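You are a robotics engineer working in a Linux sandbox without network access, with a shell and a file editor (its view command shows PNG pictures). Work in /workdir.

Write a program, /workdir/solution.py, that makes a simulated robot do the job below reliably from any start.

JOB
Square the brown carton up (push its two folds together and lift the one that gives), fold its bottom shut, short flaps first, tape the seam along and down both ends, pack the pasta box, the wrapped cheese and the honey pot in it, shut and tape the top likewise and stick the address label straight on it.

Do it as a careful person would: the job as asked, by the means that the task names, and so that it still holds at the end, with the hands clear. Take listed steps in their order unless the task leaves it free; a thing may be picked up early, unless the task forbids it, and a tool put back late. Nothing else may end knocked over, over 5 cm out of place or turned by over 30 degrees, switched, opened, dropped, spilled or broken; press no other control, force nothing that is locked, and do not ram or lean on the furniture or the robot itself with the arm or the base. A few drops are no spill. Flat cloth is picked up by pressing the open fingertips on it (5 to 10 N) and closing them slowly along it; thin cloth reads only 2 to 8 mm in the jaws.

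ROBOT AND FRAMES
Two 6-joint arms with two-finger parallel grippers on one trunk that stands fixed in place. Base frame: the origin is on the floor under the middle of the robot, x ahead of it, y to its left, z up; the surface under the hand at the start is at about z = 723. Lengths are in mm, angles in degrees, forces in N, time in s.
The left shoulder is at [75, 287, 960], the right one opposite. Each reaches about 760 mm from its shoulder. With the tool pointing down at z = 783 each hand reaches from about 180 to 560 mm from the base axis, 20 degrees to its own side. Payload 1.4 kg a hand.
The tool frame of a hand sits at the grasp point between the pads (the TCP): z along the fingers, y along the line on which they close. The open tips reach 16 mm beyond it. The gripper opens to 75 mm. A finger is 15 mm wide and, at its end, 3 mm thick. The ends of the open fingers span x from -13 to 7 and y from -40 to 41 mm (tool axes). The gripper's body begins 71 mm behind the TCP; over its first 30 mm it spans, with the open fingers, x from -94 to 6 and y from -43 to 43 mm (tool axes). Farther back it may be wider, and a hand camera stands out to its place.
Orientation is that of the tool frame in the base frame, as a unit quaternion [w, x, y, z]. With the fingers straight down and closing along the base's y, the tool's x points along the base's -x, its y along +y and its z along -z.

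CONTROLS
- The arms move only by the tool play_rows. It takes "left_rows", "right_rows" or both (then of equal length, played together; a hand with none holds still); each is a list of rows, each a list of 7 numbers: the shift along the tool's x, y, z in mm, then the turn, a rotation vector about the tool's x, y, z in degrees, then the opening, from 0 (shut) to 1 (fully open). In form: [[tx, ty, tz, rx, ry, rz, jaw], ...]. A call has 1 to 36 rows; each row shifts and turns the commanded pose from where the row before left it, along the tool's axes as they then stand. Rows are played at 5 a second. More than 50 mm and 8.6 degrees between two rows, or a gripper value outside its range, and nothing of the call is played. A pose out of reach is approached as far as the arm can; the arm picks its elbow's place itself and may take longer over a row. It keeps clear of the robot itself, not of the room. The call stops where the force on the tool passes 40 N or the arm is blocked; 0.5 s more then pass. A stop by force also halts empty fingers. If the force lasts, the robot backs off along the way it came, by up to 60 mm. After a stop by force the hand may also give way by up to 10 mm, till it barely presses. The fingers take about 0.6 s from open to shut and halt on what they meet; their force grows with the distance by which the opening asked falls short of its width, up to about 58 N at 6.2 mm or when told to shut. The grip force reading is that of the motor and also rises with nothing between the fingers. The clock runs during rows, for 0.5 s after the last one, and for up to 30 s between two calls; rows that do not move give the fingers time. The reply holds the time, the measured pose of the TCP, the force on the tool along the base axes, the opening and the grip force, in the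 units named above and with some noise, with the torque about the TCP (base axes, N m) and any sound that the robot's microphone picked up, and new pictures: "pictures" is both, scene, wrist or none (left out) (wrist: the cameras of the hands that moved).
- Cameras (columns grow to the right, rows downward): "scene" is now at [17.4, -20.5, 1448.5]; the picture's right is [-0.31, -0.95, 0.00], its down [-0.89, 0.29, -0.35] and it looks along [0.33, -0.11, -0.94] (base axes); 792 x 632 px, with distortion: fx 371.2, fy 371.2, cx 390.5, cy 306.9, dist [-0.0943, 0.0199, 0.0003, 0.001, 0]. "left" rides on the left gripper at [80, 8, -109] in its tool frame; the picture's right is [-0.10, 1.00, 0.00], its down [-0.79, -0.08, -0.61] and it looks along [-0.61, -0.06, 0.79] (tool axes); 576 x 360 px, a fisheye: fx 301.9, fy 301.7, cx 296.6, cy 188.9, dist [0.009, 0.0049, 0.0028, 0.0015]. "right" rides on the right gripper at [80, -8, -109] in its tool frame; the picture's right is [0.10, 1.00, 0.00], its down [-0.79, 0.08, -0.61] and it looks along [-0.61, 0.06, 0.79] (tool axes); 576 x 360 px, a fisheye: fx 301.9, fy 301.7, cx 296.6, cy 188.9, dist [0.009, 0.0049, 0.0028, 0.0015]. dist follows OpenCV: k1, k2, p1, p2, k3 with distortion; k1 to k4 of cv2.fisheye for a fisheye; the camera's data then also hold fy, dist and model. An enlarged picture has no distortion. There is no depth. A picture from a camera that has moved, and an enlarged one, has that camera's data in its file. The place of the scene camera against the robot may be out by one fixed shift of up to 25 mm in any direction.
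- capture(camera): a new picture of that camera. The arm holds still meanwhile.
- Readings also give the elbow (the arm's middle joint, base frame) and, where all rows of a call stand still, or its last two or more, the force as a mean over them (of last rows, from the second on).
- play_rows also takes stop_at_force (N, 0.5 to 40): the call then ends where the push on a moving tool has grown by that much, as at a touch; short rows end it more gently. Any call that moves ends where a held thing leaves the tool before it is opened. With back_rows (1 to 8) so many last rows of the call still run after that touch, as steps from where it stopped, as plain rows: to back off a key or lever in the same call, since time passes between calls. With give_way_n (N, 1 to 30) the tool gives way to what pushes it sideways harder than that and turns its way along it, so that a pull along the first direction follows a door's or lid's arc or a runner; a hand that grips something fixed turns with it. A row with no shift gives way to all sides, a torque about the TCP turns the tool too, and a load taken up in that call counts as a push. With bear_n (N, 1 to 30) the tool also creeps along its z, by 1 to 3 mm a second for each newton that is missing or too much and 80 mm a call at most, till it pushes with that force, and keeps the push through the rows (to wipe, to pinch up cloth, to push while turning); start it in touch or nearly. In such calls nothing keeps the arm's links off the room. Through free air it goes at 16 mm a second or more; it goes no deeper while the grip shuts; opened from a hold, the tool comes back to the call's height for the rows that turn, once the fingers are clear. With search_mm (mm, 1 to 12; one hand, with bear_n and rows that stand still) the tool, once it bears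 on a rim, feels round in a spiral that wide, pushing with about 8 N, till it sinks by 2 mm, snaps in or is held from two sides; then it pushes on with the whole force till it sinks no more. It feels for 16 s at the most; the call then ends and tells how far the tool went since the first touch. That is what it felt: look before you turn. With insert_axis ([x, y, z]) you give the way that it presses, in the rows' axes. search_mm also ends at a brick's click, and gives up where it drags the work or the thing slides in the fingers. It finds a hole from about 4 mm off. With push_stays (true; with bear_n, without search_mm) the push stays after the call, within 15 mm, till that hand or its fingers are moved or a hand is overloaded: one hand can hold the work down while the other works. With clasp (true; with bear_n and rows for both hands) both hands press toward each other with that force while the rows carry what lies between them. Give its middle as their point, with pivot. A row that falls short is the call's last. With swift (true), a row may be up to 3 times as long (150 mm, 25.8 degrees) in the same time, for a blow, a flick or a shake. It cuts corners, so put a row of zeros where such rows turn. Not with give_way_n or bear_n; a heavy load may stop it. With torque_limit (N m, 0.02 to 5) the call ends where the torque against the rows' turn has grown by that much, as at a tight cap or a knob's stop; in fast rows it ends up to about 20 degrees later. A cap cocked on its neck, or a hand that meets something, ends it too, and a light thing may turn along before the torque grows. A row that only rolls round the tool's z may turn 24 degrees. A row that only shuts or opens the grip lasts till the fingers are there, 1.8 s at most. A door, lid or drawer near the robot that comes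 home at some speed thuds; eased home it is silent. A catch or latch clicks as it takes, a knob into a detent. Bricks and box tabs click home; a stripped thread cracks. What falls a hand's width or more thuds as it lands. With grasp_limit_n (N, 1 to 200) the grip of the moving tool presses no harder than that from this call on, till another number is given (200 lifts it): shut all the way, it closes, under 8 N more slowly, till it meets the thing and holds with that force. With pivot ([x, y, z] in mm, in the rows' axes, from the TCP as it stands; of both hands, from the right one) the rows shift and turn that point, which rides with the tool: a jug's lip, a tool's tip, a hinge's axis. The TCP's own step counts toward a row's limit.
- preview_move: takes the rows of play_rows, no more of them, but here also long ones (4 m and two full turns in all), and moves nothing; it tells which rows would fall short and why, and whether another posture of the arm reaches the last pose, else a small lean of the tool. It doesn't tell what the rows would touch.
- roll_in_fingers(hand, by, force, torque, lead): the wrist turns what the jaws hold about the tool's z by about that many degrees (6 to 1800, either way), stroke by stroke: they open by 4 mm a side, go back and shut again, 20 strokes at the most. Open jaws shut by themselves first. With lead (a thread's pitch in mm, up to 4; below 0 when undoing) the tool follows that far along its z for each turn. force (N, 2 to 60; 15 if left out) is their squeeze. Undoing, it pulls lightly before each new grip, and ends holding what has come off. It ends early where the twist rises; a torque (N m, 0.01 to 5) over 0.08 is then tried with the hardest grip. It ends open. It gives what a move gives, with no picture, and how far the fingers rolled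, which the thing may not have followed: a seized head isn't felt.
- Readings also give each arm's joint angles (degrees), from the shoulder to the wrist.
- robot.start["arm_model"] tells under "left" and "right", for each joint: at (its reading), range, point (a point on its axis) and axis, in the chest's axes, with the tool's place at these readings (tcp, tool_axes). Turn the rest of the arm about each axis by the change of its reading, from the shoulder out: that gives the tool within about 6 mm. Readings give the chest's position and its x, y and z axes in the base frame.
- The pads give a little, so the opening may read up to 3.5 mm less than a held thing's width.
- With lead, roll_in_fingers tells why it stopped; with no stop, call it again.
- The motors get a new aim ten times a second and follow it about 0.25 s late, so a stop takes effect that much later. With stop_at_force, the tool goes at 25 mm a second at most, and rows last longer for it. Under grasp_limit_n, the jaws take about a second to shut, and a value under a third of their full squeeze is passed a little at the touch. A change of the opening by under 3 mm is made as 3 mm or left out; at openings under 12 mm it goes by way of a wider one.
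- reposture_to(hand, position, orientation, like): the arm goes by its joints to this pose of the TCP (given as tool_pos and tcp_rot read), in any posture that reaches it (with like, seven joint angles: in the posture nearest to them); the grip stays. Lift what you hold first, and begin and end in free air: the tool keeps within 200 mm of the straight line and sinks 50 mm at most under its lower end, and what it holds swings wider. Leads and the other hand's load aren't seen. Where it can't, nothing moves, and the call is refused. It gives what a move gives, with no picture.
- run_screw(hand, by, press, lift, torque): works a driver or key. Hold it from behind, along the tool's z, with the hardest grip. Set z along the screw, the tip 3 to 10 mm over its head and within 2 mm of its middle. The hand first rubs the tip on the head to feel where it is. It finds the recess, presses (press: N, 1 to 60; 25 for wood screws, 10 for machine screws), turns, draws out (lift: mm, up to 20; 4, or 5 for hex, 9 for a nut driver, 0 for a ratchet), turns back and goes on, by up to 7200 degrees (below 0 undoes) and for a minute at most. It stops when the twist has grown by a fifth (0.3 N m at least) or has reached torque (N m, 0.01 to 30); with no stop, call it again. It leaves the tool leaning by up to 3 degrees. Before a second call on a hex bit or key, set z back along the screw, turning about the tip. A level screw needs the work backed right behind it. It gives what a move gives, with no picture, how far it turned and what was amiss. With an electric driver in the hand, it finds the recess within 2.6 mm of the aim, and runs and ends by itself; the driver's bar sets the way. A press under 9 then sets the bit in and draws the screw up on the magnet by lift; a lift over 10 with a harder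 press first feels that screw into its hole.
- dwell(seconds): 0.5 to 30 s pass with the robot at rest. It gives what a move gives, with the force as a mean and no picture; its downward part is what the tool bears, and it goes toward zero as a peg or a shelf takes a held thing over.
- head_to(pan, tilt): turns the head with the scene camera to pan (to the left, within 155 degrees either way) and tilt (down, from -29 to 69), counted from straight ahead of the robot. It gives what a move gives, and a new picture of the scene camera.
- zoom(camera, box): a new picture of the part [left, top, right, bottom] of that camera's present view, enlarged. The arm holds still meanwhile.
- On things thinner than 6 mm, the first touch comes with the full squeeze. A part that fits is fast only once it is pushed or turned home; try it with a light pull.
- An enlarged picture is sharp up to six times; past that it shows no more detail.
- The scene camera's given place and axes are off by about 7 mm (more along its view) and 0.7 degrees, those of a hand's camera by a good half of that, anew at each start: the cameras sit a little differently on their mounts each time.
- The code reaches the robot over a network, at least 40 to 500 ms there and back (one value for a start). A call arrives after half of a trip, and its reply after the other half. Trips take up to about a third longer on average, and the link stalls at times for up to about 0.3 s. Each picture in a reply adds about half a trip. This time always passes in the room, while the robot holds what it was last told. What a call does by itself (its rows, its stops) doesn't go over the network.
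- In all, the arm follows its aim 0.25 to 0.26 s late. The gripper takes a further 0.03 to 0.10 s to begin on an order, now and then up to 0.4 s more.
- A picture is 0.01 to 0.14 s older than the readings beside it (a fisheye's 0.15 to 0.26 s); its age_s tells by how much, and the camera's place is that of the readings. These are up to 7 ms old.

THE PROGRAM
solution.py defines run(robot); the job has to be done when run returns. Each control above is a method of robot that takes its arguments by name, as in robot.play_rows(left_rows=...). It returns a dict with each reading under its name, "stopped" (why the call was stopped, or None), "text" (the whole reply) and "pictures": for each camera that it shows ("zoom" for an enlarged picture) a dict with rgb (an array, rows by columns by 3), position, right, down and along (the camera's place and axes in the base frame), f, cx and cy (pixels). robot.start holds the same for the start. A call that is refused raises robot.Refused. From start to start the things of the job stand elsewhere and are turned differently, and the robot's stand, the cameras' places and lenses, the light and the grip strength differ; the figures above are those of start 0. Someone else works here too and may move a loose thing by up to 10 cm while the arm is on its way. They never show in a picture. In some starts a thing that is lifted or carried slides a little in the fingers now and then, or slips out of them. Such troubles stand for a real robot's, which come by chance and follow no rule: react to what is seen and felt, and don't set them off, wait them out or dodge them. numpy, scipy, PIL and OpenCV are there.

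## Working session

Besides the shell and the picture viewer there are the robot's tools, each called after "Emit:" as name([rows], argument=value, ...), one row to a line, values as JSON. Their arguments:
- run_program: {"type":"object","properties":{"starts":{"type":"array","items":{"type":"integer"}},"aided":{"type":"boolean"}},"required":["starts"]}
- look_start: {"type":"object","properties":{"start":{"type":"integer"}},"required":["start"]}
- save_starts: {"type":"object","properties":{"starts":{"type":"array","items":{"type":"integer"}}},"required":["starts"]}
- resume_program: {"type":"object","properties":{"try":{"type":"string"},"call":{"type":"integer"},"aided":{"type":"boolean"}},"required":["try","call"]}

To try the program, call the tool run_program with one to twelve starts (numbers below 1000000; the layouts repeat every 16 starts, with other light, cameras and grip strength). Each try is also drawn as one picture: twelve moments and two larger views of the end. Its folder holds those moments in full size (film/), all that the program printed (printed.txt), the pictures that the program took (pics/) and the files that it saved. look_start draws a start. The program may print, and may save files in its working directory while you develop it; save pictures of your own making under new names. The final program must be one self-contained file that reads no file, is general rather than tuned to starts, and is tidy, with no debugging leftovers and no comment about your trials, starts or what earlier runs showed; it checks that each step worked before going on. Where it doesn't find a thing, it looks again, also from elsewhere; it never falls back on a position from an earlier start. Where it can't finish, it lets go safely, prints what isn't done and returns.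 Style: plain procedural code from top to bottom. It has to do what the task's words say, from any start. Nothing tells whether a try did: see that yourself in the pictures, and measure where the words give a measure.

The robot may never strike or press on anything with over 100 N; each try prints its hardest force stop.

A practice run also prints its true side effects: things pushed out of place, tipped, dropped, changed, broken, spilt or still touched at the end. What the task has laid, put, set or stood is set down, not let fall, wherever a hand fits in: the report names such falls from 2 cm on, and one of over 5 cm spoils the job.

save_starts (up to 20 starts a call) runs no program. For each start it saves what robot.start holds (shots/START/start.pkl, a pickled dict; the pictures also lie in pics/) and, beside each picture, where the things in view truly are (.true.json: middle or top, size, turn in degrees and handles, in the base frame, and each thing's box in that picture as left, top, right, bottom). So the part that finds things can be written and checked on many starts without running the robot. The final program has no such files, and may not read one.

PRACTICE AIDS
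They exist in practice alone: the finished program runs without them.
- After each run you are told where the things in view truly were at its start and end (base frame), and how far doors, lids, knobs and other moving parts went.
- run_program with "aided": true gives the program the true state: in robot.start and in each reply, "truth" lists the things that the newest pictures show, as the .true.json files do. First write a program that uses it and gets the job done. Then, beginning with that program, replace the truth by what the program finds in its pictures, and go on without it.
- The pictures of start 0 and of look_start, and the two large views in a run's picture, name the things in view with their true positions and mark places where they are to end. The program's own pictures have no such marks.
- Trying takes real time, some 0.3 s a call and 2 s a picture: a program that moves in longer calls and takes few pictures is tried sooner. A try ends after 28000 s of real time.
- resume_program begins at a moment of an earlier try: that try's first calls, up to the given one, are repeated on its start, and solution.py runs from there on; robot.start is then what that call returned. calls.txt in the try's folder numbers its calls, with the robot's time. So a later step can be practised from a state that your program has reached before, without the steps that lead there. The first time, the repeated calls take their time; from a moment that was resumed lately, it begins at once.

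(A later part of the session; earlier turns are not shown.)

```bash
cd /workdir; ls dev; wc -l dev/*.py | tail -50
```

```text
b.py
cl.py
fitk.py
fold.py
gunlib.py
kin.py
lib.py
m.py
off.py
s1.py
s10.py
s11.py
s2.py
s3.py
s4.py
s5.py
s6.py
s7.py
s8.py
s9.py
su.py
t1.py
t10.py
t11.py
t12.py
t13.py
t14.py
t15.py
t16.py
t17.py
t18.py
t19.py
t2.py
t20.py
t21.py
t22.py
t23.py
t24.py
t25.py
t26.py
t27.py
t28.py
t28b.py
t3.py
t4.py
t5.py
t6.py
t7.py
t8.py
t9.py
    8 dev/cl.py
   11 dev/fitk.py
   41 dev/fold.py
   14 dev/gunlib.py
   89 dev/kin.py
  137 dev/lib.py
   17 dev/m.py
   38 dev/off.py
   33 dev/s1.py
   13 dev/s10.py
   16 dev/s11.py
   10 dev/s2.py
   12 dev/s3.py
   14 dev/s4.py
   15 dev/s5.py
   13 dev/s6.py
   13 dev/s7.py
    9 dev/s8.py
   12 dev/s9.py
   11 dev/su.py
   26 dev/t1.py
   30 dev/t10.py
   16 dev/t11.py
   11 dev/t12.py
   12 dev/t13.py
   13 dev/t14.py
   15 dev/t15.py
   34 dev/t16.py
   13 dev/t17.py
   22 dev/t18.py
   25 dev/t19.py
   13 dev/t2.py
   13 dev/t20.py
   22 dev/t21.py
   18 dev/t22.py
   18 dev/t23.py
   12 dev/t24.py
   26 dev/t25.py
   16 dev/t26.py
   22 dev/t27.py
   14 dev/t28.py
    3 dev/t28b.py
   15 dev/t3.py
   13 dev/t4.py
   19 dev/t5.py
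    9 dev/t6.py
   32 dev/t7.py
   24 dev/t8.py
   20 dev/t9.py
 1062 total
```

```bash
cd /workdir/dev; cat kin.py; cat lib.py
```

```text
import numpy as np
from scipy.spatial.transform import Rotation as Rot
SIDE={'left':1,'right':-1}
LO=np.array([-148,-88,2,-88,2,-118.]); HI=np.array([173,118,175,88,178,118.])
L1,L2,L3,L4,OFFX,BEND=264.0,252.2,74.0,166.6,44.0,13.76
def ik(h,p,R):
    """joint angles (deg) of the usual posture, and their least margin to the limits"""
    s=SIDE[h]; w=p+R@np.array([-OFFX,0,-L4])-np.array([60,300*s,960.])
    az=np.arctan2(w[1],w[0]); r=np.hypot(w[0],w[1])-20
    er=np.array([np.cos(az),np.sin(az),0]); n=np.array([-np.sin(az),np.cos(az),0]); z=R[:,2]
    pitch=np.arctan2(z@er,z[2])
    if pitch<-np.pi/4: pitch+=2*np.pi
    q5=np.degrees(np.arccos(np.clip(z@n,-1,1)))
    a5=-np.cos(pitch)*er+np.sin(pitch)*np.array([0,0,1.])
    q6=np.degrees(np.arctan2(a5@R[:,1],-(a5@R[:,0])))
    r4,z4=r-L3*np.sin(pitch),w[2]-L3*np.cos(pitch); d=np.hypot(r4,z4)
    c=(d*d-L1*L1-L2*L2)/(2*L1*L2); over=max(0,d-L1-L2)
    b=np.arccos(np.clip(c,-1,1))
    q2=np.degrees(np.arctan2(r4,z4)-np.arctan2(L2*np.sin(b),L1+L2*np.cos(b))); q3=np.degrees(b)+BEND
    q=np.array([-s*np.degrees(az),q2,q3,np.degrees(pitch)-q2-q3,90+s*(90-q5),-s*q6])
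    return q,min((q-LO).min(),(HI-q).min(),(L1+L2-d)/2)
def arm_balls(h,p,R,jaw=1.0):
    """spheres (x,y,z,r) covering hand and arm"""
    q,_=ik(h,p,R); s=SIDE[h]; az=np.radians(-s*q[0]); er=np.array([np.cos(az),np.sin(az),0]); up=np.array([0,0,1.])
    d=lambda a:np.sin(np.radians(a))*er+np.cos(np.radians(a))*up
    sh=np.array([60,300*s,960.])+20*er; el=sh+L1*d(q[1]); j4=el+L2*d(q[1]+q[2]-BEND); pitch=q[1]+q[2]+q[3]; w=j4+L3*d(pitch); a5=d(pitch-90)
    kn=el+60*d(q[1]+q[2]-90)
    B=[[*(sh+(el-sh)*t),42] for t in np.linspace(0.3,1,5)]+[[*(kn+(j4-kn)*t),36] for t in np.linspace(0,1,7)]
    B+=[[*j4,45],[*((j4+w)/2+a5*35),38],[*(w+a5*50),38],[*w,36]]
    g=jaw*37.5; H=[(-44,0,-135,31),(85,8*s,-122,19),(45,4*s,-128,7),(10,2*s,-130,7),(-78,0,-110,18)]
    H+=[(x,y,-86,20) for x in(-76,-44,-12) for y in(-25,25)]
    for k in(-1,1):
        H+=[(-1,k*(g+1.5),10,6),(-4,k*(g+3),-4,8),(-4,k*(g+6),-22,10),(-22,k*(g+6),-28,10),(-6,k*(g+10),-44,13),(-36,k*(g+10),-46,13),(-6,k*(g+13),-62,14),(-42,k*(g+13),-64,14),(-80,k*(g+13),-66,14)]
    H=np.array(H,float)
    return np.vstack([B,np.column_stack([p+H[:,:3]@R.T,H[:,3]])])
def ball_gap(A,B): return (np.linalg.norm(A[:,None,:3]-B[None,:,:3],axis=2)-A[:,None,3]-B[None,:,3]).min()
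def fk(h,q):
    s=SIDE[h]; az=np.radians(-s*q[0]); er=np.array([np.cos(az),np.sin(az),0]); up=np.array([0,0,1.]); n=np.cross(up,er)
    d=lambda a:np.sin(np.radians(a))*er+np.cos(np.radians(a))*up
    pitch=q[1]+q[2]+q[3]; w=np.array([60,300*s,960.])+20*er+L1*d(q[1])+L2*d(q[1]+q[2]-BEND)+L3*d(pitch); a5=d(pitch-90)
    q5=np.radians(90-s*(q[4]-90)); q6=np.radians(-s*q[5]); z=np.sin(q5)*d(pitch)+np.cos(q5)*n
    x=-a5*np.cos(q6)+np.cross(z,-a5)*np.sin(q6)
    return w+OFFX*x+L4*z,np.column_stack([x,np.cross(z,x),z])
def jac(h,q):
    "6x6: TCP shift (m) and turn (rad) per radian of each joint"
    p,R=fk(h,q); J=np.zeros((6,6))
    for i in range(6):
        p1,R1=fk(h,q+0.01*np.eye(6)[i]); J[:,i]=np.r_[(p1-p)/1000,Rot.from_matrix(R1@R.T).as_rotvec()]/np.radians(0.01)
    return J
KJ=np.array([300,200,210,12.5,12.9,9.7])
def lean(h,p,R,F,at=None,M=(0,0,0)):
    "commanded pose at which the hand, standing at p,R, pushes with F (N) at the point at"
    q,_=ik(h,p,R); F=np.array(F,float); M=np.array(M,float)+(0 if at is None else np.cross((at-p)/1000,F))
    return fk(h,q+np.degrees(jac(h,q).T@np.r_[F,M]/KJ))
def hand_points(h,jaw):
    prof=np.array([(16,-9,7,3),(0,-17,7,6),(-25,-36,8,12),(-45,-60,8,21),(-62,-94,8,27),(-71,-94,8,27)],float)[::-1]; g=jaw*37.5; P=[]
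    for z in (16,11,6,0,-8,-16,-25,-35,-45,-53,-62,-71):
        a,b,t=[np.interp(z,prof[:,0],prof[:,k]) for k in (1,2,3)]
        P+=[(x,k*(g+y),z) for k in(-1,1) for y in(0,t) for x in np.linspace(a,b,int((b-a)/12)+2)]
    P+=[(x,y,z) for x in np.linspace(-94,6,8) for y in np.linspace(-43,43,7) for z in(-71,-86,-101)]
    P+=[(-44+30*np.cos(a),30*np.sin(a),z) for a in np.arange(0,6.28,0.52) for z in range(-110,-201,-15)]
    P+=[(85+x,8*SIDE[h]+y,-122+z) for x in(-15,15) for y in(-15,15) for z in(-15,15)]+[(x,4*SIDE[h],-128) for x in range(-10,75,12)]
    return np.array(P,float)
def box_dist(P,box):
    c,A,half=box; d=np.abs((P-c)@A)-half
    return np.linalg.norm(np.maximum(d,0),axis=1)+np.minimum(d.max(1),0)
def boards(c,A,bottom=(0,0,0,0),top=(0,0,0,0)):
    "A: columns = axis bottom->top, toward the left wall, toward the back wall; flap angles l,r,f,b"
    a,l,n=A.T; B={}
    for k,(nm,o,t,w,d) in enumerate((('l',l,n,80,122),('r',-l,n,80,122),('f',-n,l,120,82),('b',n,l,120,82))):
        B[nm]=(c+o*d,np.column_stack([a,t,o]),np.array([51,w,1.5]))
        for e,ang,tag in ((-1,bottom[k],'B'),(1,top[k],'T')):
            r=np.radians(ang); f=e*a*np.cos(r)-o*np.sin(r); hinge=c+o*d+e*a*(47 if k<2 else 51)
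            B[nm+tag]=(hinge+f*40,np.column_stack([f,t,np.cross(f,t)]),np.array([40,w-4,1.5]))
    return B
def clearance(h,p,R,jaw,boxes,skip=0):
    "least distance of hand and arm from the boxes; skip: length of the finger ends left out"
    H=hand_points(h,jaw); H=H[H[:,2]<16.5-skip]; P=p+H@R.T; A=arm_balls(h,p,R,jaw)[:16]; best=(999,None)
    for k,b in boxes.items():
        d=box_dist(P,b); i=d.argmin(); e=(box_dist(A[:,:3],b)-A[:,3]).min()
        if d[i]<best[0]: best=(round(d[i]),k,tuple(H[i].round().astype(int).tolist()))
        if e<best[0]: best=(round(e),k,'arm')
    return best
def margin(h,p,R):
    "least margin (about degrees) to the joint limits and to the trunk"
    q,m=ik(h,p,R)
    if m<-15: return m
    k=arm_balls(h,p,R,0.3)[10:16]
    return min(m,(np.hypot(np.maximum(k[:,0],0),np.maximum(np.abs(k[:,1])-170,0)).min()-185)/3,q[1]+45)
import cv2, pickle, json
np.set_printoptions(precision=1,suppress=True,linewidth=200)
_log=open('log.txt','w')
def print(*a): _log.write(' '.join(map(str,a))+'\n'); _log.flush()
robot=None; last=None; CMD={}; JAW={}; NCALL=[0]; S={}
X,Y,Z=np.eye(3)
def V(*a): return np.array(a,float)
def unit(v): v=np.array(v,float); return v/np.linalg.norm(v)
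def rot(axis,deg): return Rot.from_rotvec(unit(axis)*np.radians(deg)).as_matrix()
def quat_R(q): return Rot.from_quat([q[1],q[2],q[3],q[0]]).as_matrix()
def frame(z,y):
    z=unit(z); y=unit(np.array(y,float)-z*(z@np.array(y,float))); return np.column_stack([np.cross(y,z),y,z])
DOWN=frame(-Z,Y)
def down(yaw=0,pitch=0,roll=0):
    "yaw about base z; pitch>0: fingers point ahead; roll>0: fingers point left"
    return rot(Z,yaw)@rot(X,roll)@rot(Y,-pitch)@DOWN
def pos(h): return np.array(last[h+'_tool_pos'],float)
def ori(h): return quat_R(last[h+'_tcp_rot'])
def force(h): return np.array(last[h+'_ft_force'],float)
def gap(h): return last[h+'_finger_gap']
TRUTH={}
def note(r):
    global last
    if 'left_tool_pos' in r: last=r
    for e in r.get('truth') or []: TRUTH[e['name'].replace('brown carton ','')]=e
    return r
def call(name,**k):
    r=note(getattr(robot,name)(**k)); NCALL[0]+=1; return r
def begin(rb,state=None):
    global robot
    robot=rb; note(rb.start)
    for h in SIDE:
        if last is not None: CMD[h]=(pos(h),ori(h)); JAW[h]=1.0
    if state:
        CMD.update(state['CMD']); JAW.update(state['JAW']); NCALL[0]=state['n']; S.update(state['S'])
        for k,v in state['T'].items(): TRUTH.setdefault(k,v)
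def mark(name):
    call('dwell',seconds=0.5)
    pickle.dump(dict(CMD=CMD,JAW=JAW,n=NCALL[0],S=S,T=TRUTH),open(f'mark_{name}.pkl','wb')); print('MARK',name,NCALL[0])
def angle(A,B): return np.degrees(np.linalg.norm(Rot.from_matrix(A.T@B).as_rotvec()))
def play(paths,mm=25,deg=6,**opt):
    """paths: hand -> list of (p,R,jaw), same length for both"""
    cur={h:(*CMD[h],JAW[h]) for h in paths}; seq={h:[] for h in paths}
    for i in range(len(next(iter(paths.values())))):
        tg={}
        for h in paths:
            w=list(paths[h][i])+[None,None,None]
            tg[h]=tuple(cur[h][k] if w[k] is None else (np.array(w[k],float) if k<2 else w[k]) for k in range(3))
        n=max(1,*[int(np.ceil(max(np.linalg.norm(tg[h][0]-cur[h][0])/mm,angle(cur[h][1],tg[h][1])/deg)-1e-6)) for h in paths])
        for h in paths:
            (p0,R0,j0),(p1,R1,j1)=cur[h],tg[h]; rv=Rot.from_matrix(R0.T@R1).as_rotvec()
            for k in range(1,n+1): seq[h].append((p0+(p1-p0)*k/n,R0@Rot.from_rotvec(rv*k/n).as_matrix(),j0+(j1-j0)*k/n))
            cur[h]=tg[h]
    N=len(next(iter(seq.values()))); pics=opt.pop('pictures',None)
    for h in paths:
        m=[ik(h,p,R) for p,R,j in seq[h]]; k=int(np.argmin([a[1] for a in m]))
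        if m[k][1]<-1: print('  !! reach',h,seq[h][k][0],m[k][0],round(m[k][1],1))
    gaps=[ball_gap(*[arm_balls(h,*(seq[h][k] if h in seq else (*CMD[h],JAW[h]))) for h in SIDE]) for k in range(0,N,1)]
    if min(gaps)<5: print('  !! arms',round(min(gaps)),'at row',int(np.argmin(gaps)),'of',N,'call',NCALL[0]+1)
    for a in range(0,N,36):
        kw=dict(opt)
        if pics and a+36>=N: kw['pictures']=pics
        for h in paths:
            rows=[]; p,R=CMD[h]
            for q,Q,j in seq[h][a:a+36]:
                rows.append([*map(float,R.T@(q-p)),*map(float,np.degrees(Rot.from_matrix(R.T@Q).as_rotvec())),float(np.clip(j,0,1))]); p,R=q,Q
            CMD[h]=(p,R); JAW[h]=j; kw[h+'_rows']=rows
        r=call('play_rows',**kw)
        extra(r)
        if not (r["stopped"] or "out of reach" in r["text"]): rec()
        if 'out of reach' in r['text'] and not S.get('lax'): raise Abort('reach')
        if r['stopped'] or 'out of reach' in r['text']:
            for h in paths: CMD[h]=(pos(h),ori(h))
            break
    return r
def go(h,p=None,R=None,jaw=None,**k): return play({h:[(p,R,jaw)]},**k)
def show(tag,*hs):
    for h in hs or SIDE:
        print(f'{tag} #{NCALL[0]} {h[0]} p',pos(h),'d',pos(h)-CMD[h][0],'dR',np.degrees(Rot.from_matrix(ori(h)@CMD[h][1].T).as_rotvec()),'F',force(h),'gap',gap(h))
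def extra(r):
    t=[l for l in r['text'].split('\n') if not l.startswith(('clock','stops so','left_','right_','chest','head','pictures','left joints','right joints'))]
    if t and 'as much as was asked' not in t[0]: print('  TEXT',NCALL[0],' | '.join(t)[:300])
def project(c,P):
    d=np.array(P,float)-c['position']; x,y,z=d@c['right'],d@c['down'],d@c['along']; k=c.get('dist')
    if c.get('model')=='fisheye':
        r=np.hypot(x,y)+1e-9; t=np.arctan2(r,z); t2=t*t; s=t*(1+t2*(k[0]+t2*(k[1]+t2*(k[2]+t2*k[3]))))/r; x,y=x*s,y*s
    else:
        x,y=x/z,y/z
        if k is not None and len(k):
            r2=x*x+y*y; s=1+r2*(k[0]+r2*(k[1]+r2*k[4])); x,y=x*s+2*k[2]*x*y+k[3]*(r2+2*x*x),y*s+k[2]*(r2+2*y*y)+2*k[3]*x*y
    return np.stack([c['cx']+c['f']*x,c['cy']+c.get('fy',c['f'])*y],-1)
def snap(cam): return call('capture',camera=cam)['pictures'][cam]
def zoom_at(cam,c,P,half):
    u,v=project(c,P); H,W=c['rgb'].shape[:2]; w=min(half*c['f']/np.linalg.norm(P-c['position']),W/2-1); hh=w*H/W
    u=np.clip(u,w,W-w); v=np.clip(v,hh,H-hh)
    return call('zoom',camera=cam,box=[int(u-w),int(v-hh),int(u+w),int(v+hh)])['pictures']['zoom']
def keep(name,c): cv2.imwrite(name+'.png',c['rgb'][:,:,::-1])
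def camera_pose(h,target,direction,dist,up=Z):
    "tool pose that puts the hand camera at dist from target, looking along direction"
    s=SIDE[h]; a=unit(direction); d=unit(-np.array(up,float)+a*(a@np.array(up,float))); r=np.cross(d,a)
    C=np.column_stack([[-0.10*s,0.995,0],[-0.787,-0.08*s,-0.612],[-0.609,-0.061*s,0.791]]); u,_,vt=np.linalg.svd(C); C=u@vt
    R=np.column_stack([r,d,a])@C.T
    return np.array(target,float)-a*dist-R@V(80,8*s,-109),R
def flaps():
    g=lambda k:f"{TRUTH[k]['now']:.0f}" if k in TRUTH else '?'
    print('   wall',lw(),'| B lrfb',*[g(f'{a} bottom flap') for a in('left','right','front','back')],'| T',*[g(f'{a} top flap') for a in('left','right','front','back')])
def T(n,k='centre'): return np.array(TRUTH[n][k],float)
def tipto(P,R,fy=0): return np.array(P,float)-R@V(-3,fy,16)
def tip(h,fy=0): return pos(h)+ori(h)@V(-3,fy,16)
def tflat():
    u=unit(T('front top flap','pivot')-T('front bottom flap','pivot')); C=(T('front top flap','pivot')+T('front bottom flap','pivot'))/2
    return C,u
def walls():
    return {k.replace('bottom','B').replace('top','T').replace(' flap',''):round(e['now']) for k,e in TRUTH.items() if 'now' in e}
def lw(): return round(TRUTH['left wall']['now']) if 'left wall' in TRUTH else None
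def settle(tg,n=2,mask=V(1,1,1),gain=1.0):
    "tg: hand -> wanted TCP place; corrects the command by what the readings lack"
    for i in range(n):
        e={h:(tg[h]-pos(h))*mask for h in tg}
        if max(np.abs(x).max() for x in e.values())<0.7: break
        play({h:[(CMD[h][0]+gain*e[h],)] for h in tg})
def lw(): return TRUTH['left wall']['now'] if 'left wall' in TRUTH else None
def away(): call('head_to',pan=150,tilt=0)
REC=[]
def rec():
    for h in SIDE: REC.append((h,CMD[h],last[h+'_joint angles'],pos(h),ori(h),force(h),last[h+'_wrist_torque']))
def dump(): pickle.dump(REC,open('rec.pkl','wb'))
def tilt_of(h,v): return round(float(np.degrees(np.arcsin(ori(h)[:,2]@v))),1)
def touch(h,d,dist,f=8,mm=2.5):
    r=go(h,CMD[h][0]+unit(d)*dist,mm=mm,stop_at_force=f); return bool(r['stopped'])

class Abort(Exception): pass
def run(rb):
    begin(rb,STATE)
    try: main()
    except Abort as e: print('ABORT',e,NCALL[0])
    dump(); away()
```

```bash
cd /workdir/dev; cat gunlib.py; echo ----; cat s11.py; echo ----; cat off.py; echo ----; cat fold.py; echo ---; cat su.py; echo ---; cat t28.py; echo; cat t27.py; cat cl.py; cat b.py; cat m.py
```

```text
ROLLER=V(234.5,-34,0)
def take_gun(al=40,at=35):
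    H=T('red tape gun','handles')[0]; G=rot(Z,TRUTH['red tape gun']['yaw'])
    Rg=rot(Y,-al)@DOWN; g=V(at,0,-3); p=H+G@g; R=G@Rg
    play({'right':[(p+Z*120,R,0.7),(p+Z*40,R,0.7)]}); go('right',p,mm=12); settle({'right':p})
    go('right',jaw=0); play({'right':[(),()]}); show('grip','right')
    S['gun']=(G.T@(pos('right')-H)-ROLLER,G.T@ori('right')); S['gunhome']=(pos('right'),ori('right'))
    go('right',p+Z*220,mm=15); show('up','right'); print(TRUTH['red tape gun'])
def gunpose(P,yaw,psi):
    t=rot(Z,yaw)@X; c,s=np.cos(np.radians(psi)),np.sin(np.radians(psi)); xg=-(c*Z+s*t); yg=-(c*t-s*Z); G=np.column_stack([xg,yg,np.cross(xg,yg)])
    return (np.array(P,float)+G@S['gun'][0],G@S['gun'][1],0)
def roller():
    G=ori('right')@S['gun'][1].T
    return pos('right')-G@S['gun'][0]
----
exec(open('off.py').read()); exec(open('gunlib.py').read())
def mg(P,yaw,psi): p,R,j=gunpose(P,yaw,psi); return round(margin('right',p,R))
for top in (907,827):
 res=[]
 for al in (0,10,20,30,40,50):
  for at in (0,35):
   S['gun']=(V(at,0,-3)-ROLLER,rot(Y,-al)@DOWN)
   for x in (390,420,450,480):
    for y in (50,0,-50,-100):
     for yaw in (165,180,195):
      t=rot(Z,yaw)@X; c=V(x,y,top)
      m=[mg(c-t*136-Z*50,yaw,0),mg(c-t*136+Z*12,yaw,0),mg(c+Z*12,yaw,25),mg(c+t*136+Z*12,yaw,50),mg(c+t*136-Z*55,yaw,52),mg(c+t*136-Z*55,yaw,35)]
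      res.append((min(m),al,at,x,y,yaw,m))
 res.sort(key=lambda e:-e[0]); print(top)
 for r in res[:10]: print(*r)
 print([r for r in res if r[3]==420 and r[4]==0 and r[5]==180][:4])
----
"offline helpers"
import os,glob,json,sys
os.chdir('/workdir/dev')
exec(open('kin.py').read()); exec(open('lib.py').read().replace("_log=open('log.txt','w')\n","").replace("def print(*a): _log.write(' '.join(map(str,a))+'\\n'); _log.flush()\n",""))
def load(tr,name):
    f=glob.glob(f'/workdir/runs/{tr}*/pics/{name}*.png')[0]
    c=json.load(open(f[:-4]+'.json')); c={k:(np.array(v,float) if isinstance(v,list) else v) for k,v in c.items()}
    c['rgb']=cv2.imread(f)[:,:,::-1].copy(); return c
def ortho(c,o,ax,ay,w,h,res,grid=20,g=0.7):
    "o: middle; ax: picture right; ay: picture down"
    u,v=np.meshgrid((np.arange(int(w/res))+.5)*res-w/2,(np.arange(int(h/res))+.5)*res-h/2)
    P=np.array(o,float)+u[...,None]*ax+v[...,None]*ay; m=project(c,P).astype(np.float32)
    im=cv2.remap(c['rgb'],m[...,0],m[...,1],cv2.INTER_CUBIC); im=(255*(im/255.)**g).astype(np.uint8)
    if grid:
        ov=im.copy()
        for a in np.arange(-(w//2//grid)*grid,w/2,grid):
            x=int((a+w/2)/res); cv2.line(ov,(x,0),(x,9999),(0,255,255),1); cv2.putText(im,f'{a:.0f}',(x+1,10),0,0.35,(255,255,0)); cv2.putText(ov,f'{a:.0f}',(x+1,10),0,0.35,(255,255,0))
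        for a in np.arange(-(h//2//grid)*grid,h/2,grid):
            y=int((a+h/2)/res); cv2.line(ov,(0,y),(9999,y),(0,255,255),1); cv2.putText(im,f'{a:.0f}',(1,y-1),0,0.35,(255,255,0)); cv2.putText(ov,f'{a:.0f}',(1,y-1),0,0.35,(255,255,0))
        im=cv2.addWeighted(im,0.7,ov,0.3,0)
    return im
def out(ims,axis=0): cv2.imwrite('/workdir/pics/m.png',np.concatenate(ims,axis)[:,:,::-1])
def orient(h,pitch,roll,spin): return down(0,pitch,-SIDE[h]*roll)@rot(Z,-SIDE[h]*spin)
def search(h,ways,jaw=0,fy=0,P=range(-20,75,5),Rl=range(-10,65,5),Sp=range(-120,121,15),top=6,skip=12,wm=1.5,cap=25):
    "ways: list of (tip place, boxes)"
    res=[]
    for pi in P:
        for ro in Rl:
            for sp in Sp:
                R=orient(h,pi,ro,sp); m=min(margin(h,tipto(t,R,fy),R) for t,b in ways)
                if m<2: continue
                c=(999,)
                for t,b in ways[::-1]:
                    c=min(c,clearance(h,tipto(t,R,fy),R,jaw,b,skip),key=lambda e:e[0])
                    if c[0]<0: break
                res.append((min(m*wm,c[0],cap)+0.01*(m+c[0]),pi,ro,sp,round(m),c))
    res.sort(key=lambda e:-e[0])
    for r in res[:top]: print('   pitch %d roll %d spin %d margin %d'%r[1:5],r[5])
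----
def orient(h,pitch,roll,spin=0,yaw=0): return down(yaw,pitch,-SIDE[h]*roll)@rot(Z,-SIDE[h]*spin)
def hinges(end):
    "hinge middles near, far, left, right of the flaps that are up"
    snap('scene'); P=[T(f'{k} {end} flap','pivot') for k in('left','right','front','back')]
    s=sorted(P[:2],key=lambda p:p[0]); l=sorted(P[2:],key=lambda p:-p[1]); return s[0],s[1],l[0],l[1]
def arc(P,i,t,r): t=np.radians(t); return P+(Z*np.cos(t)+i*np.sin(t))*r+(Z*np.sin(t)-i*np.cos(t))*2
def short_flap(end,far,h='right',top=106):
    n,f,l,r=hinges(end); P=f if far else n; i=unit((n-f) if far else (f-n)); yaw=np.degrees(np.arctan2((f-n)[1],(f-n)[0]))
    W=[]
    for t,rad in ((-15,125),(-18,72),(0,68),(15,63),(30,59),(45,57),(60,56),(75,56),(90,56),(top,56)):
        R=orient(h,np.interp(t,[0,100],[45,27] if far else [12,8]),15 if far else 10,0,yaw); W.append((tipto(arc(P,i,t,rad),R),R,0))
    play({h:W[:2]})
    for k in (4,6,9):
        play({h:W[k-2:k+1] if k<9 else W[7:]},mm=8); snap('scene'); print('  ',k,'tip',tip(h)-P,'F',force(h),'moved',(hinges(end)[1 if far else 0]-P)); flaps()
    settle({h:W[-1][0]}); look('s%d'%far); flaps()
    R=orient(h,40 if far else 22,15,0,yaw); play({h:[(W[-1][0]+Z*50,),(tipto(P+i*70+Z*115,R),R,0)]}); snap('scene'); flaps()
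def both_short(end,tops,hold=25):
    snap('scene'); P=sorted([T(f'{k} {end} flap','pivot') for k in('left','right')],key=lambda p:-p[1]); v=unit(P[0]-P[1]); yaw=np.degrees(np.arctan2(-v[0],v[1])); print(P,yaw)
    H={'left':(P[0],-v),'right':(P[1],v)}
    def A(h,t,rad=None):
        R=orient(h,12,np.interp(t,[10,80,115,155],[5,30,30,15]),-90,yaw); P=arc(*H[h],t,rad or np.interp(t,[-20,25,60,120,150],[62,56,60,58,54])); n=unit(arc(*H[h],t+1,60)-arc(*H[h],t,60))
        return (*lean(h,tipto(P,R),R,n*np.interp(t,[-10,40],[0,4]),P),0)
    play({h:[(lambda w:(w[0]+Z*50+Y*SIDE[h]*40,orient(h,15,25,-70,yaw),0))(A(h,-35,70)),A(h,-35,70)] for h in SIDE}); t0=-26
    for top in tops:
        r=play({h:[A(h,t) for t in range(t0,top+1,2)] for h in SIDE},mm=12); t0=top
        look(f'b{top:03}'); print(top,'F',force('left'),force('right'),T(f'front {end} flap','pivot'),tip('left')-P[0],tip('right')-P[1]); flaps()
        if r['stopped'] or abs(lw()-90)>25: raise Abort('flap')
    call('dwell',seconds=hold); snap('scene'); flaps()
    play({h:[A(h,t) for t in range(top,40,-15)]+[(A(h,45)[0]+Z*80,)] for h in SIDE},mm=15); look('c'); print('  free'); flaps()
def both_long(end,tops,hold=20,dx=0):
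    n,f,l,r=hinges(end); a=unit(f-n); yaw=np.degrees(np.arctan2(a[1],a[0])); v=np.cross(Z,a); mid=(l+r)/2+a*dx
    H={'left':(l-a*((l-mid)@a),-v),'right':(r-a*((r-mid)@a),v)}
    def A(h,t):
        R=orient(h,10,np.interp(t,[10,75],[35,45]),-20,yaw); return (tipto(arc(*H[h],t,np.interp(t,[-20,20,60],[66,64,62])),R),R,0)
    play({h:[(lambda w:(w[0]+Z*50+Y*SIDE[h]*40,orient(h,15,35,-20,yaw),0))(A(h,-35)),A(h,-35)] for h in SIDE}); t0=-26
    for top in tops:
        r=play({h:[A(h,t) for t in range(t0,top+1,2)] for h in SIDE},mm=12); t0=top
        look(f'l{top:03}'); print(top,'F',force('left'),force('right'),T(f'front {end} flap','pivot'),tip('left')-H['left'][0],tip('right')-H['right'][0]); flaps()
        if r['stopped'] or abs(lw()-90)>25: raise Abort('flap')
    settle({h:A(h,top)[0] for h in SIDE}); call('dwell',seconds=hold); snap('scene'); flaps()
    play({h:[A(h,t) for t in range(top,40,-15)]+[(A(h,45)[0]+Z*40+Y*SIDE[h]*100,)] for h in SIDE},mm=15); look('m'); print('  free'); flaps()
---
def stand_path(c,yaw0,end,yaw1,off=0,psi=65,dip=15,depth=28,shear=0):
    "c: middle of the lying tube; yaw0: heading of its axis; end: middle of where it is to stand"
    def pose(t,yaw,mid,g,up=0,deep=depth,loose=0):
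        A=rot(Z,yaw)@rot(Y,t); o=V(mid[0],mid[1],723+131*np.sin(np.radians(t))+84*np.cos(np.radians(t))+up)
        R=A@rot(Y,loose)@frame(rot(Z,psi)@X,-Z)
        return (o+A@V(-131+deep,off+shear*(1-t/90),82)-R@V(3,0,16),R,g/75)
    a=rot(Z,yaw0)@X; m=c+a*(131-156*np.cos(np.radians(dip+32.7)))
    p,R,j=pose(0,yaw0,c,50,0,depth,dip)
    W=[(p-R[:,2]*(depth+14)/np.cos(np.radians(psi))/np.cos(np.radians(dip))*1.0,R,j),(p,R,j),pose(dip/2,yaw0,(c+m)/2,20,0,depth,dip/2),pose(dip*0.7,yaw0,c+(m-c)*0.7,0,0,depth,dip*0.3)]
    W2=[pose(t,yaw0+(yaw1-yaw0)*(t-dip)/(90-dip),m+(end-m)*min(1,(t-dip)/50),0,30) for t in np.linspace(dip,90,7)]
    return W,W2,pose(90,yaw1,end,0,0)
---
def main():
    h='right'; both_short('bottom',(60,110,140,156))
    play({'left':[(V(400,250,1030),orient('left',20,30,-40),0)],'right':[(V(430,-200,1040),orient(h,10,45,-60),0)]}); snap('scene')
    b,f=T('back bottom flap','pivot'),T('front bottom flap','pivot'); c=(b+f)/2; yaw=np.degrees(np.arctan2((b-f)[1],(b-f)[0]))
    def P(c,yaw,up,g,back=0):
        A=rot(Z,yaw)@rot(Y,90); R=A@frame(rot(Z,60)@X,-Z); return (c+rot(Z,yaw)@V(82,0,52+up)-R@V(3,0,16+back),R,g/75)
    play({h:[P(c,yaw,10,40,80),P(c,yaw,0,40)]},mm=15); go(h,jaw=0,grasp_limit_n=30)
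    e=V(440,0,c[2])
    play({h:[P(c,yaw,20,0)]+[P(c+(e-c)*k/6,yaw+(-90-yaw)*k/6,20,0) for k in range(1,7)]},mm=15,deg=4); play({h:[P(e,-90,0,0)]},mm=5)
    play({h:[P(e,-90,0,35),P(e,-90,20,35,90)]},mm=15); go(h,V(400,-230,1020),orient(h,20,30,-40),0)
    snap('scene'); flaps(); print(hinges('bottom'))
    mark('x')
    both_long('bottom',(14,40,70,90))
    mark('long')

def main():
    call('head_to',pan=0,tilt=58); h='right'
    C=T('front bottom flap','pivot'); u=unit(np.cross(T('front bottom flap','axis'),Z)); C=C+u*51; v=np.cross(Z,u); C[2]=723; yaw=np.degrees(np.arctan2(u[1],u[0]))
    G=32
    def F(th,inn,steep=None):
        R=down(yaw,0,32); t=np.radians(th); f=C-v*(120+160*np.cos(t))+Z*(4+160*np.sin(t)); d=v*np.cos(np.radians(steep))-Z*np.sin(np.radians(steep))
        dz=G*np.sin(np.radians(32)); lo=f+Z*(4-dz)+v*(dz/np.tan(np.radians(max(th,58))))-v*4
        return (tipto(lo+d*inn,R,-G/2),R,G/75)
    play({h:[F(th,12,60) for th in (100,110,120,130,135)]},mm=10); call('dwell',seconds=14)
    play({h:[F(th,-5,60) for th in (130,120,110,100,90,80,70)]},mm=10); snap('scene'); flaps()
    go(h,CMD[h][0]+Z*60)
    R=down(0,20,0); N=lambda x,z:(tipto(V(x,35,z),R),R,1)
    play({h:[(V(300,-100,1000),R,1),N(290,930),N(290,862)]}); play({h:[N(368,862)]},mm=10); play({h:[N(350,862),N(340,930)]}); snap('scene'); flaps()
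    b=T('back wall'); ax=T('back bottom flap','axis'); yaw=np.degrees(np.arctan2(ax[0],-ax[1])); sh=-160*np.cos(np.radians(lw())); c=b-rot(Z,yaw)@V(0,sh/2,80); print(c,yaw)
    W,W2,F=stand_path(c,yaw,V(430,0,0),0,psi=60,dip=25,shear=sh/2)
    p,R,j=W[0]; play({h:[(p+V(-10,0,40),R,j),W[0]]}); play({h:W[1:2]},mm=12)
    play({h:W[2:]},mm=6,deg=3,grasp_limit_n=30); play({h:W2},mm=15,deg=4); play({h:[F]},mm=5)
    go(h,jaw=0.4); p,R=CMD[h]; play({h:[(p-R[:,2]*30+Z*35,R),(p-R[:,2]*120+V(-40,0,30),R)]})
    go(h,V(400,-230,1020),orient(h,20,30),0); snap('scene'); flaps()
    mark('up')
    both_short('bottom',(0,14,30,60,90,110,130))
    mark('short')
def clasp(h,c,half,d,beta=35,yaw=0,jaw=1.0):
    s=SIDE[h]; dd=rot(Y,d)@X; z=-s*Y*np.cos(np.radians(beta))+dd*np.sin(np.radians(beta))
    R=frame(z,np.cross(Y,dd))
    if R[:,0]@(-s*Y)<0: R=R@rot(Z,180)
    W=rot(Z,yaw); R=W@R
    return (c+W@Y*s*half-R@V(7,0,16),R,jaw)
def both(f,*argsets,**k): return play({h:[f(h,*a) for a in argsets] for h in SIDE},**k)
def look(n,P=V(440,0,830),half=300): keep(n,zoom_at('scene',snap('scene'),P,half))
#!/usr/bin/env python3
"b.py step.py [try mark]: builds solution.py"
import sys,pickle,base64,glob
st='STATE=None\n'
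if len(sys.argv)>2:
    f=glob.glob(f'/workdir/runs/{sys.argv[2]}*/**/mark_{sys.argv[3]}.pkl',recursive=True)[0]
    raw=open(f,'rb').read(); print(f,'call',pickle.loads(raw)['n'])
    st=f'import base64\nSTATE=pickle.loads(base64.b64decode({base64.b64encode(raw)!r}))\n'
d='/workdir/dev/'
open('/workdir/solution.py','w').write(open(d+'kin.py').read()+open(d+'lib.py').read()+st+''.join(open(d+f+'.py').read() for f in sys.argv[1].replace('.py','').split(',')))
#!/usr/bin/env python3
"m.py try pattern [cols] [width]: montage into /workdir/pics/m.png"
import sys,glob,os
from PIL import Image,ImageDraw
d=glob.glob(f'/workdir/runs/{sys.argv[1]}*')[0]
fs=[f for p in sys.argv[2].split(',') for f in sorted(glob.glob(d+'/'+p))]
cols=int(sys.argv[3]) if len(sys.argv)>3 else 3; w=int(sys.argv[4]) if len(sys.argv)>4 else 500
if not fs: Image.new('RGB',(20,20)).save('/workdir/pics/m.png'); print('none'); sys.exit()
ims=[Image.open(f).convert('RGB') for f in fs]; ims=[i.resize((w,int(i.height*w/i.width)),Image.LANCZOS) for i in ims]
g=float(os.environ.get('G',0.75)); ims=[i.point(lambda v:int(255*(v/255)**g)) for i in ims]
rows=[ims[i:i+cols] for i in range(0,len(ims),cols)]; H=sum(max(i.height for i in r) for r in rows)
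o=Image.new('RGB',(cols*w,H)); y=0; k=0
for r in rows:
    for j,i in enumerate(r):
        o.paste(i,(j*w,y)); ImageDraw.Draw(o).text((j*w+3,y+3),os.path.basename(fs[k])[:-4],fill=(255,255,0)); k+=1
    y+=max(i.height for i in r)
o.save('/workdir/pics/m.png'); print(len(fs),o.size)
```

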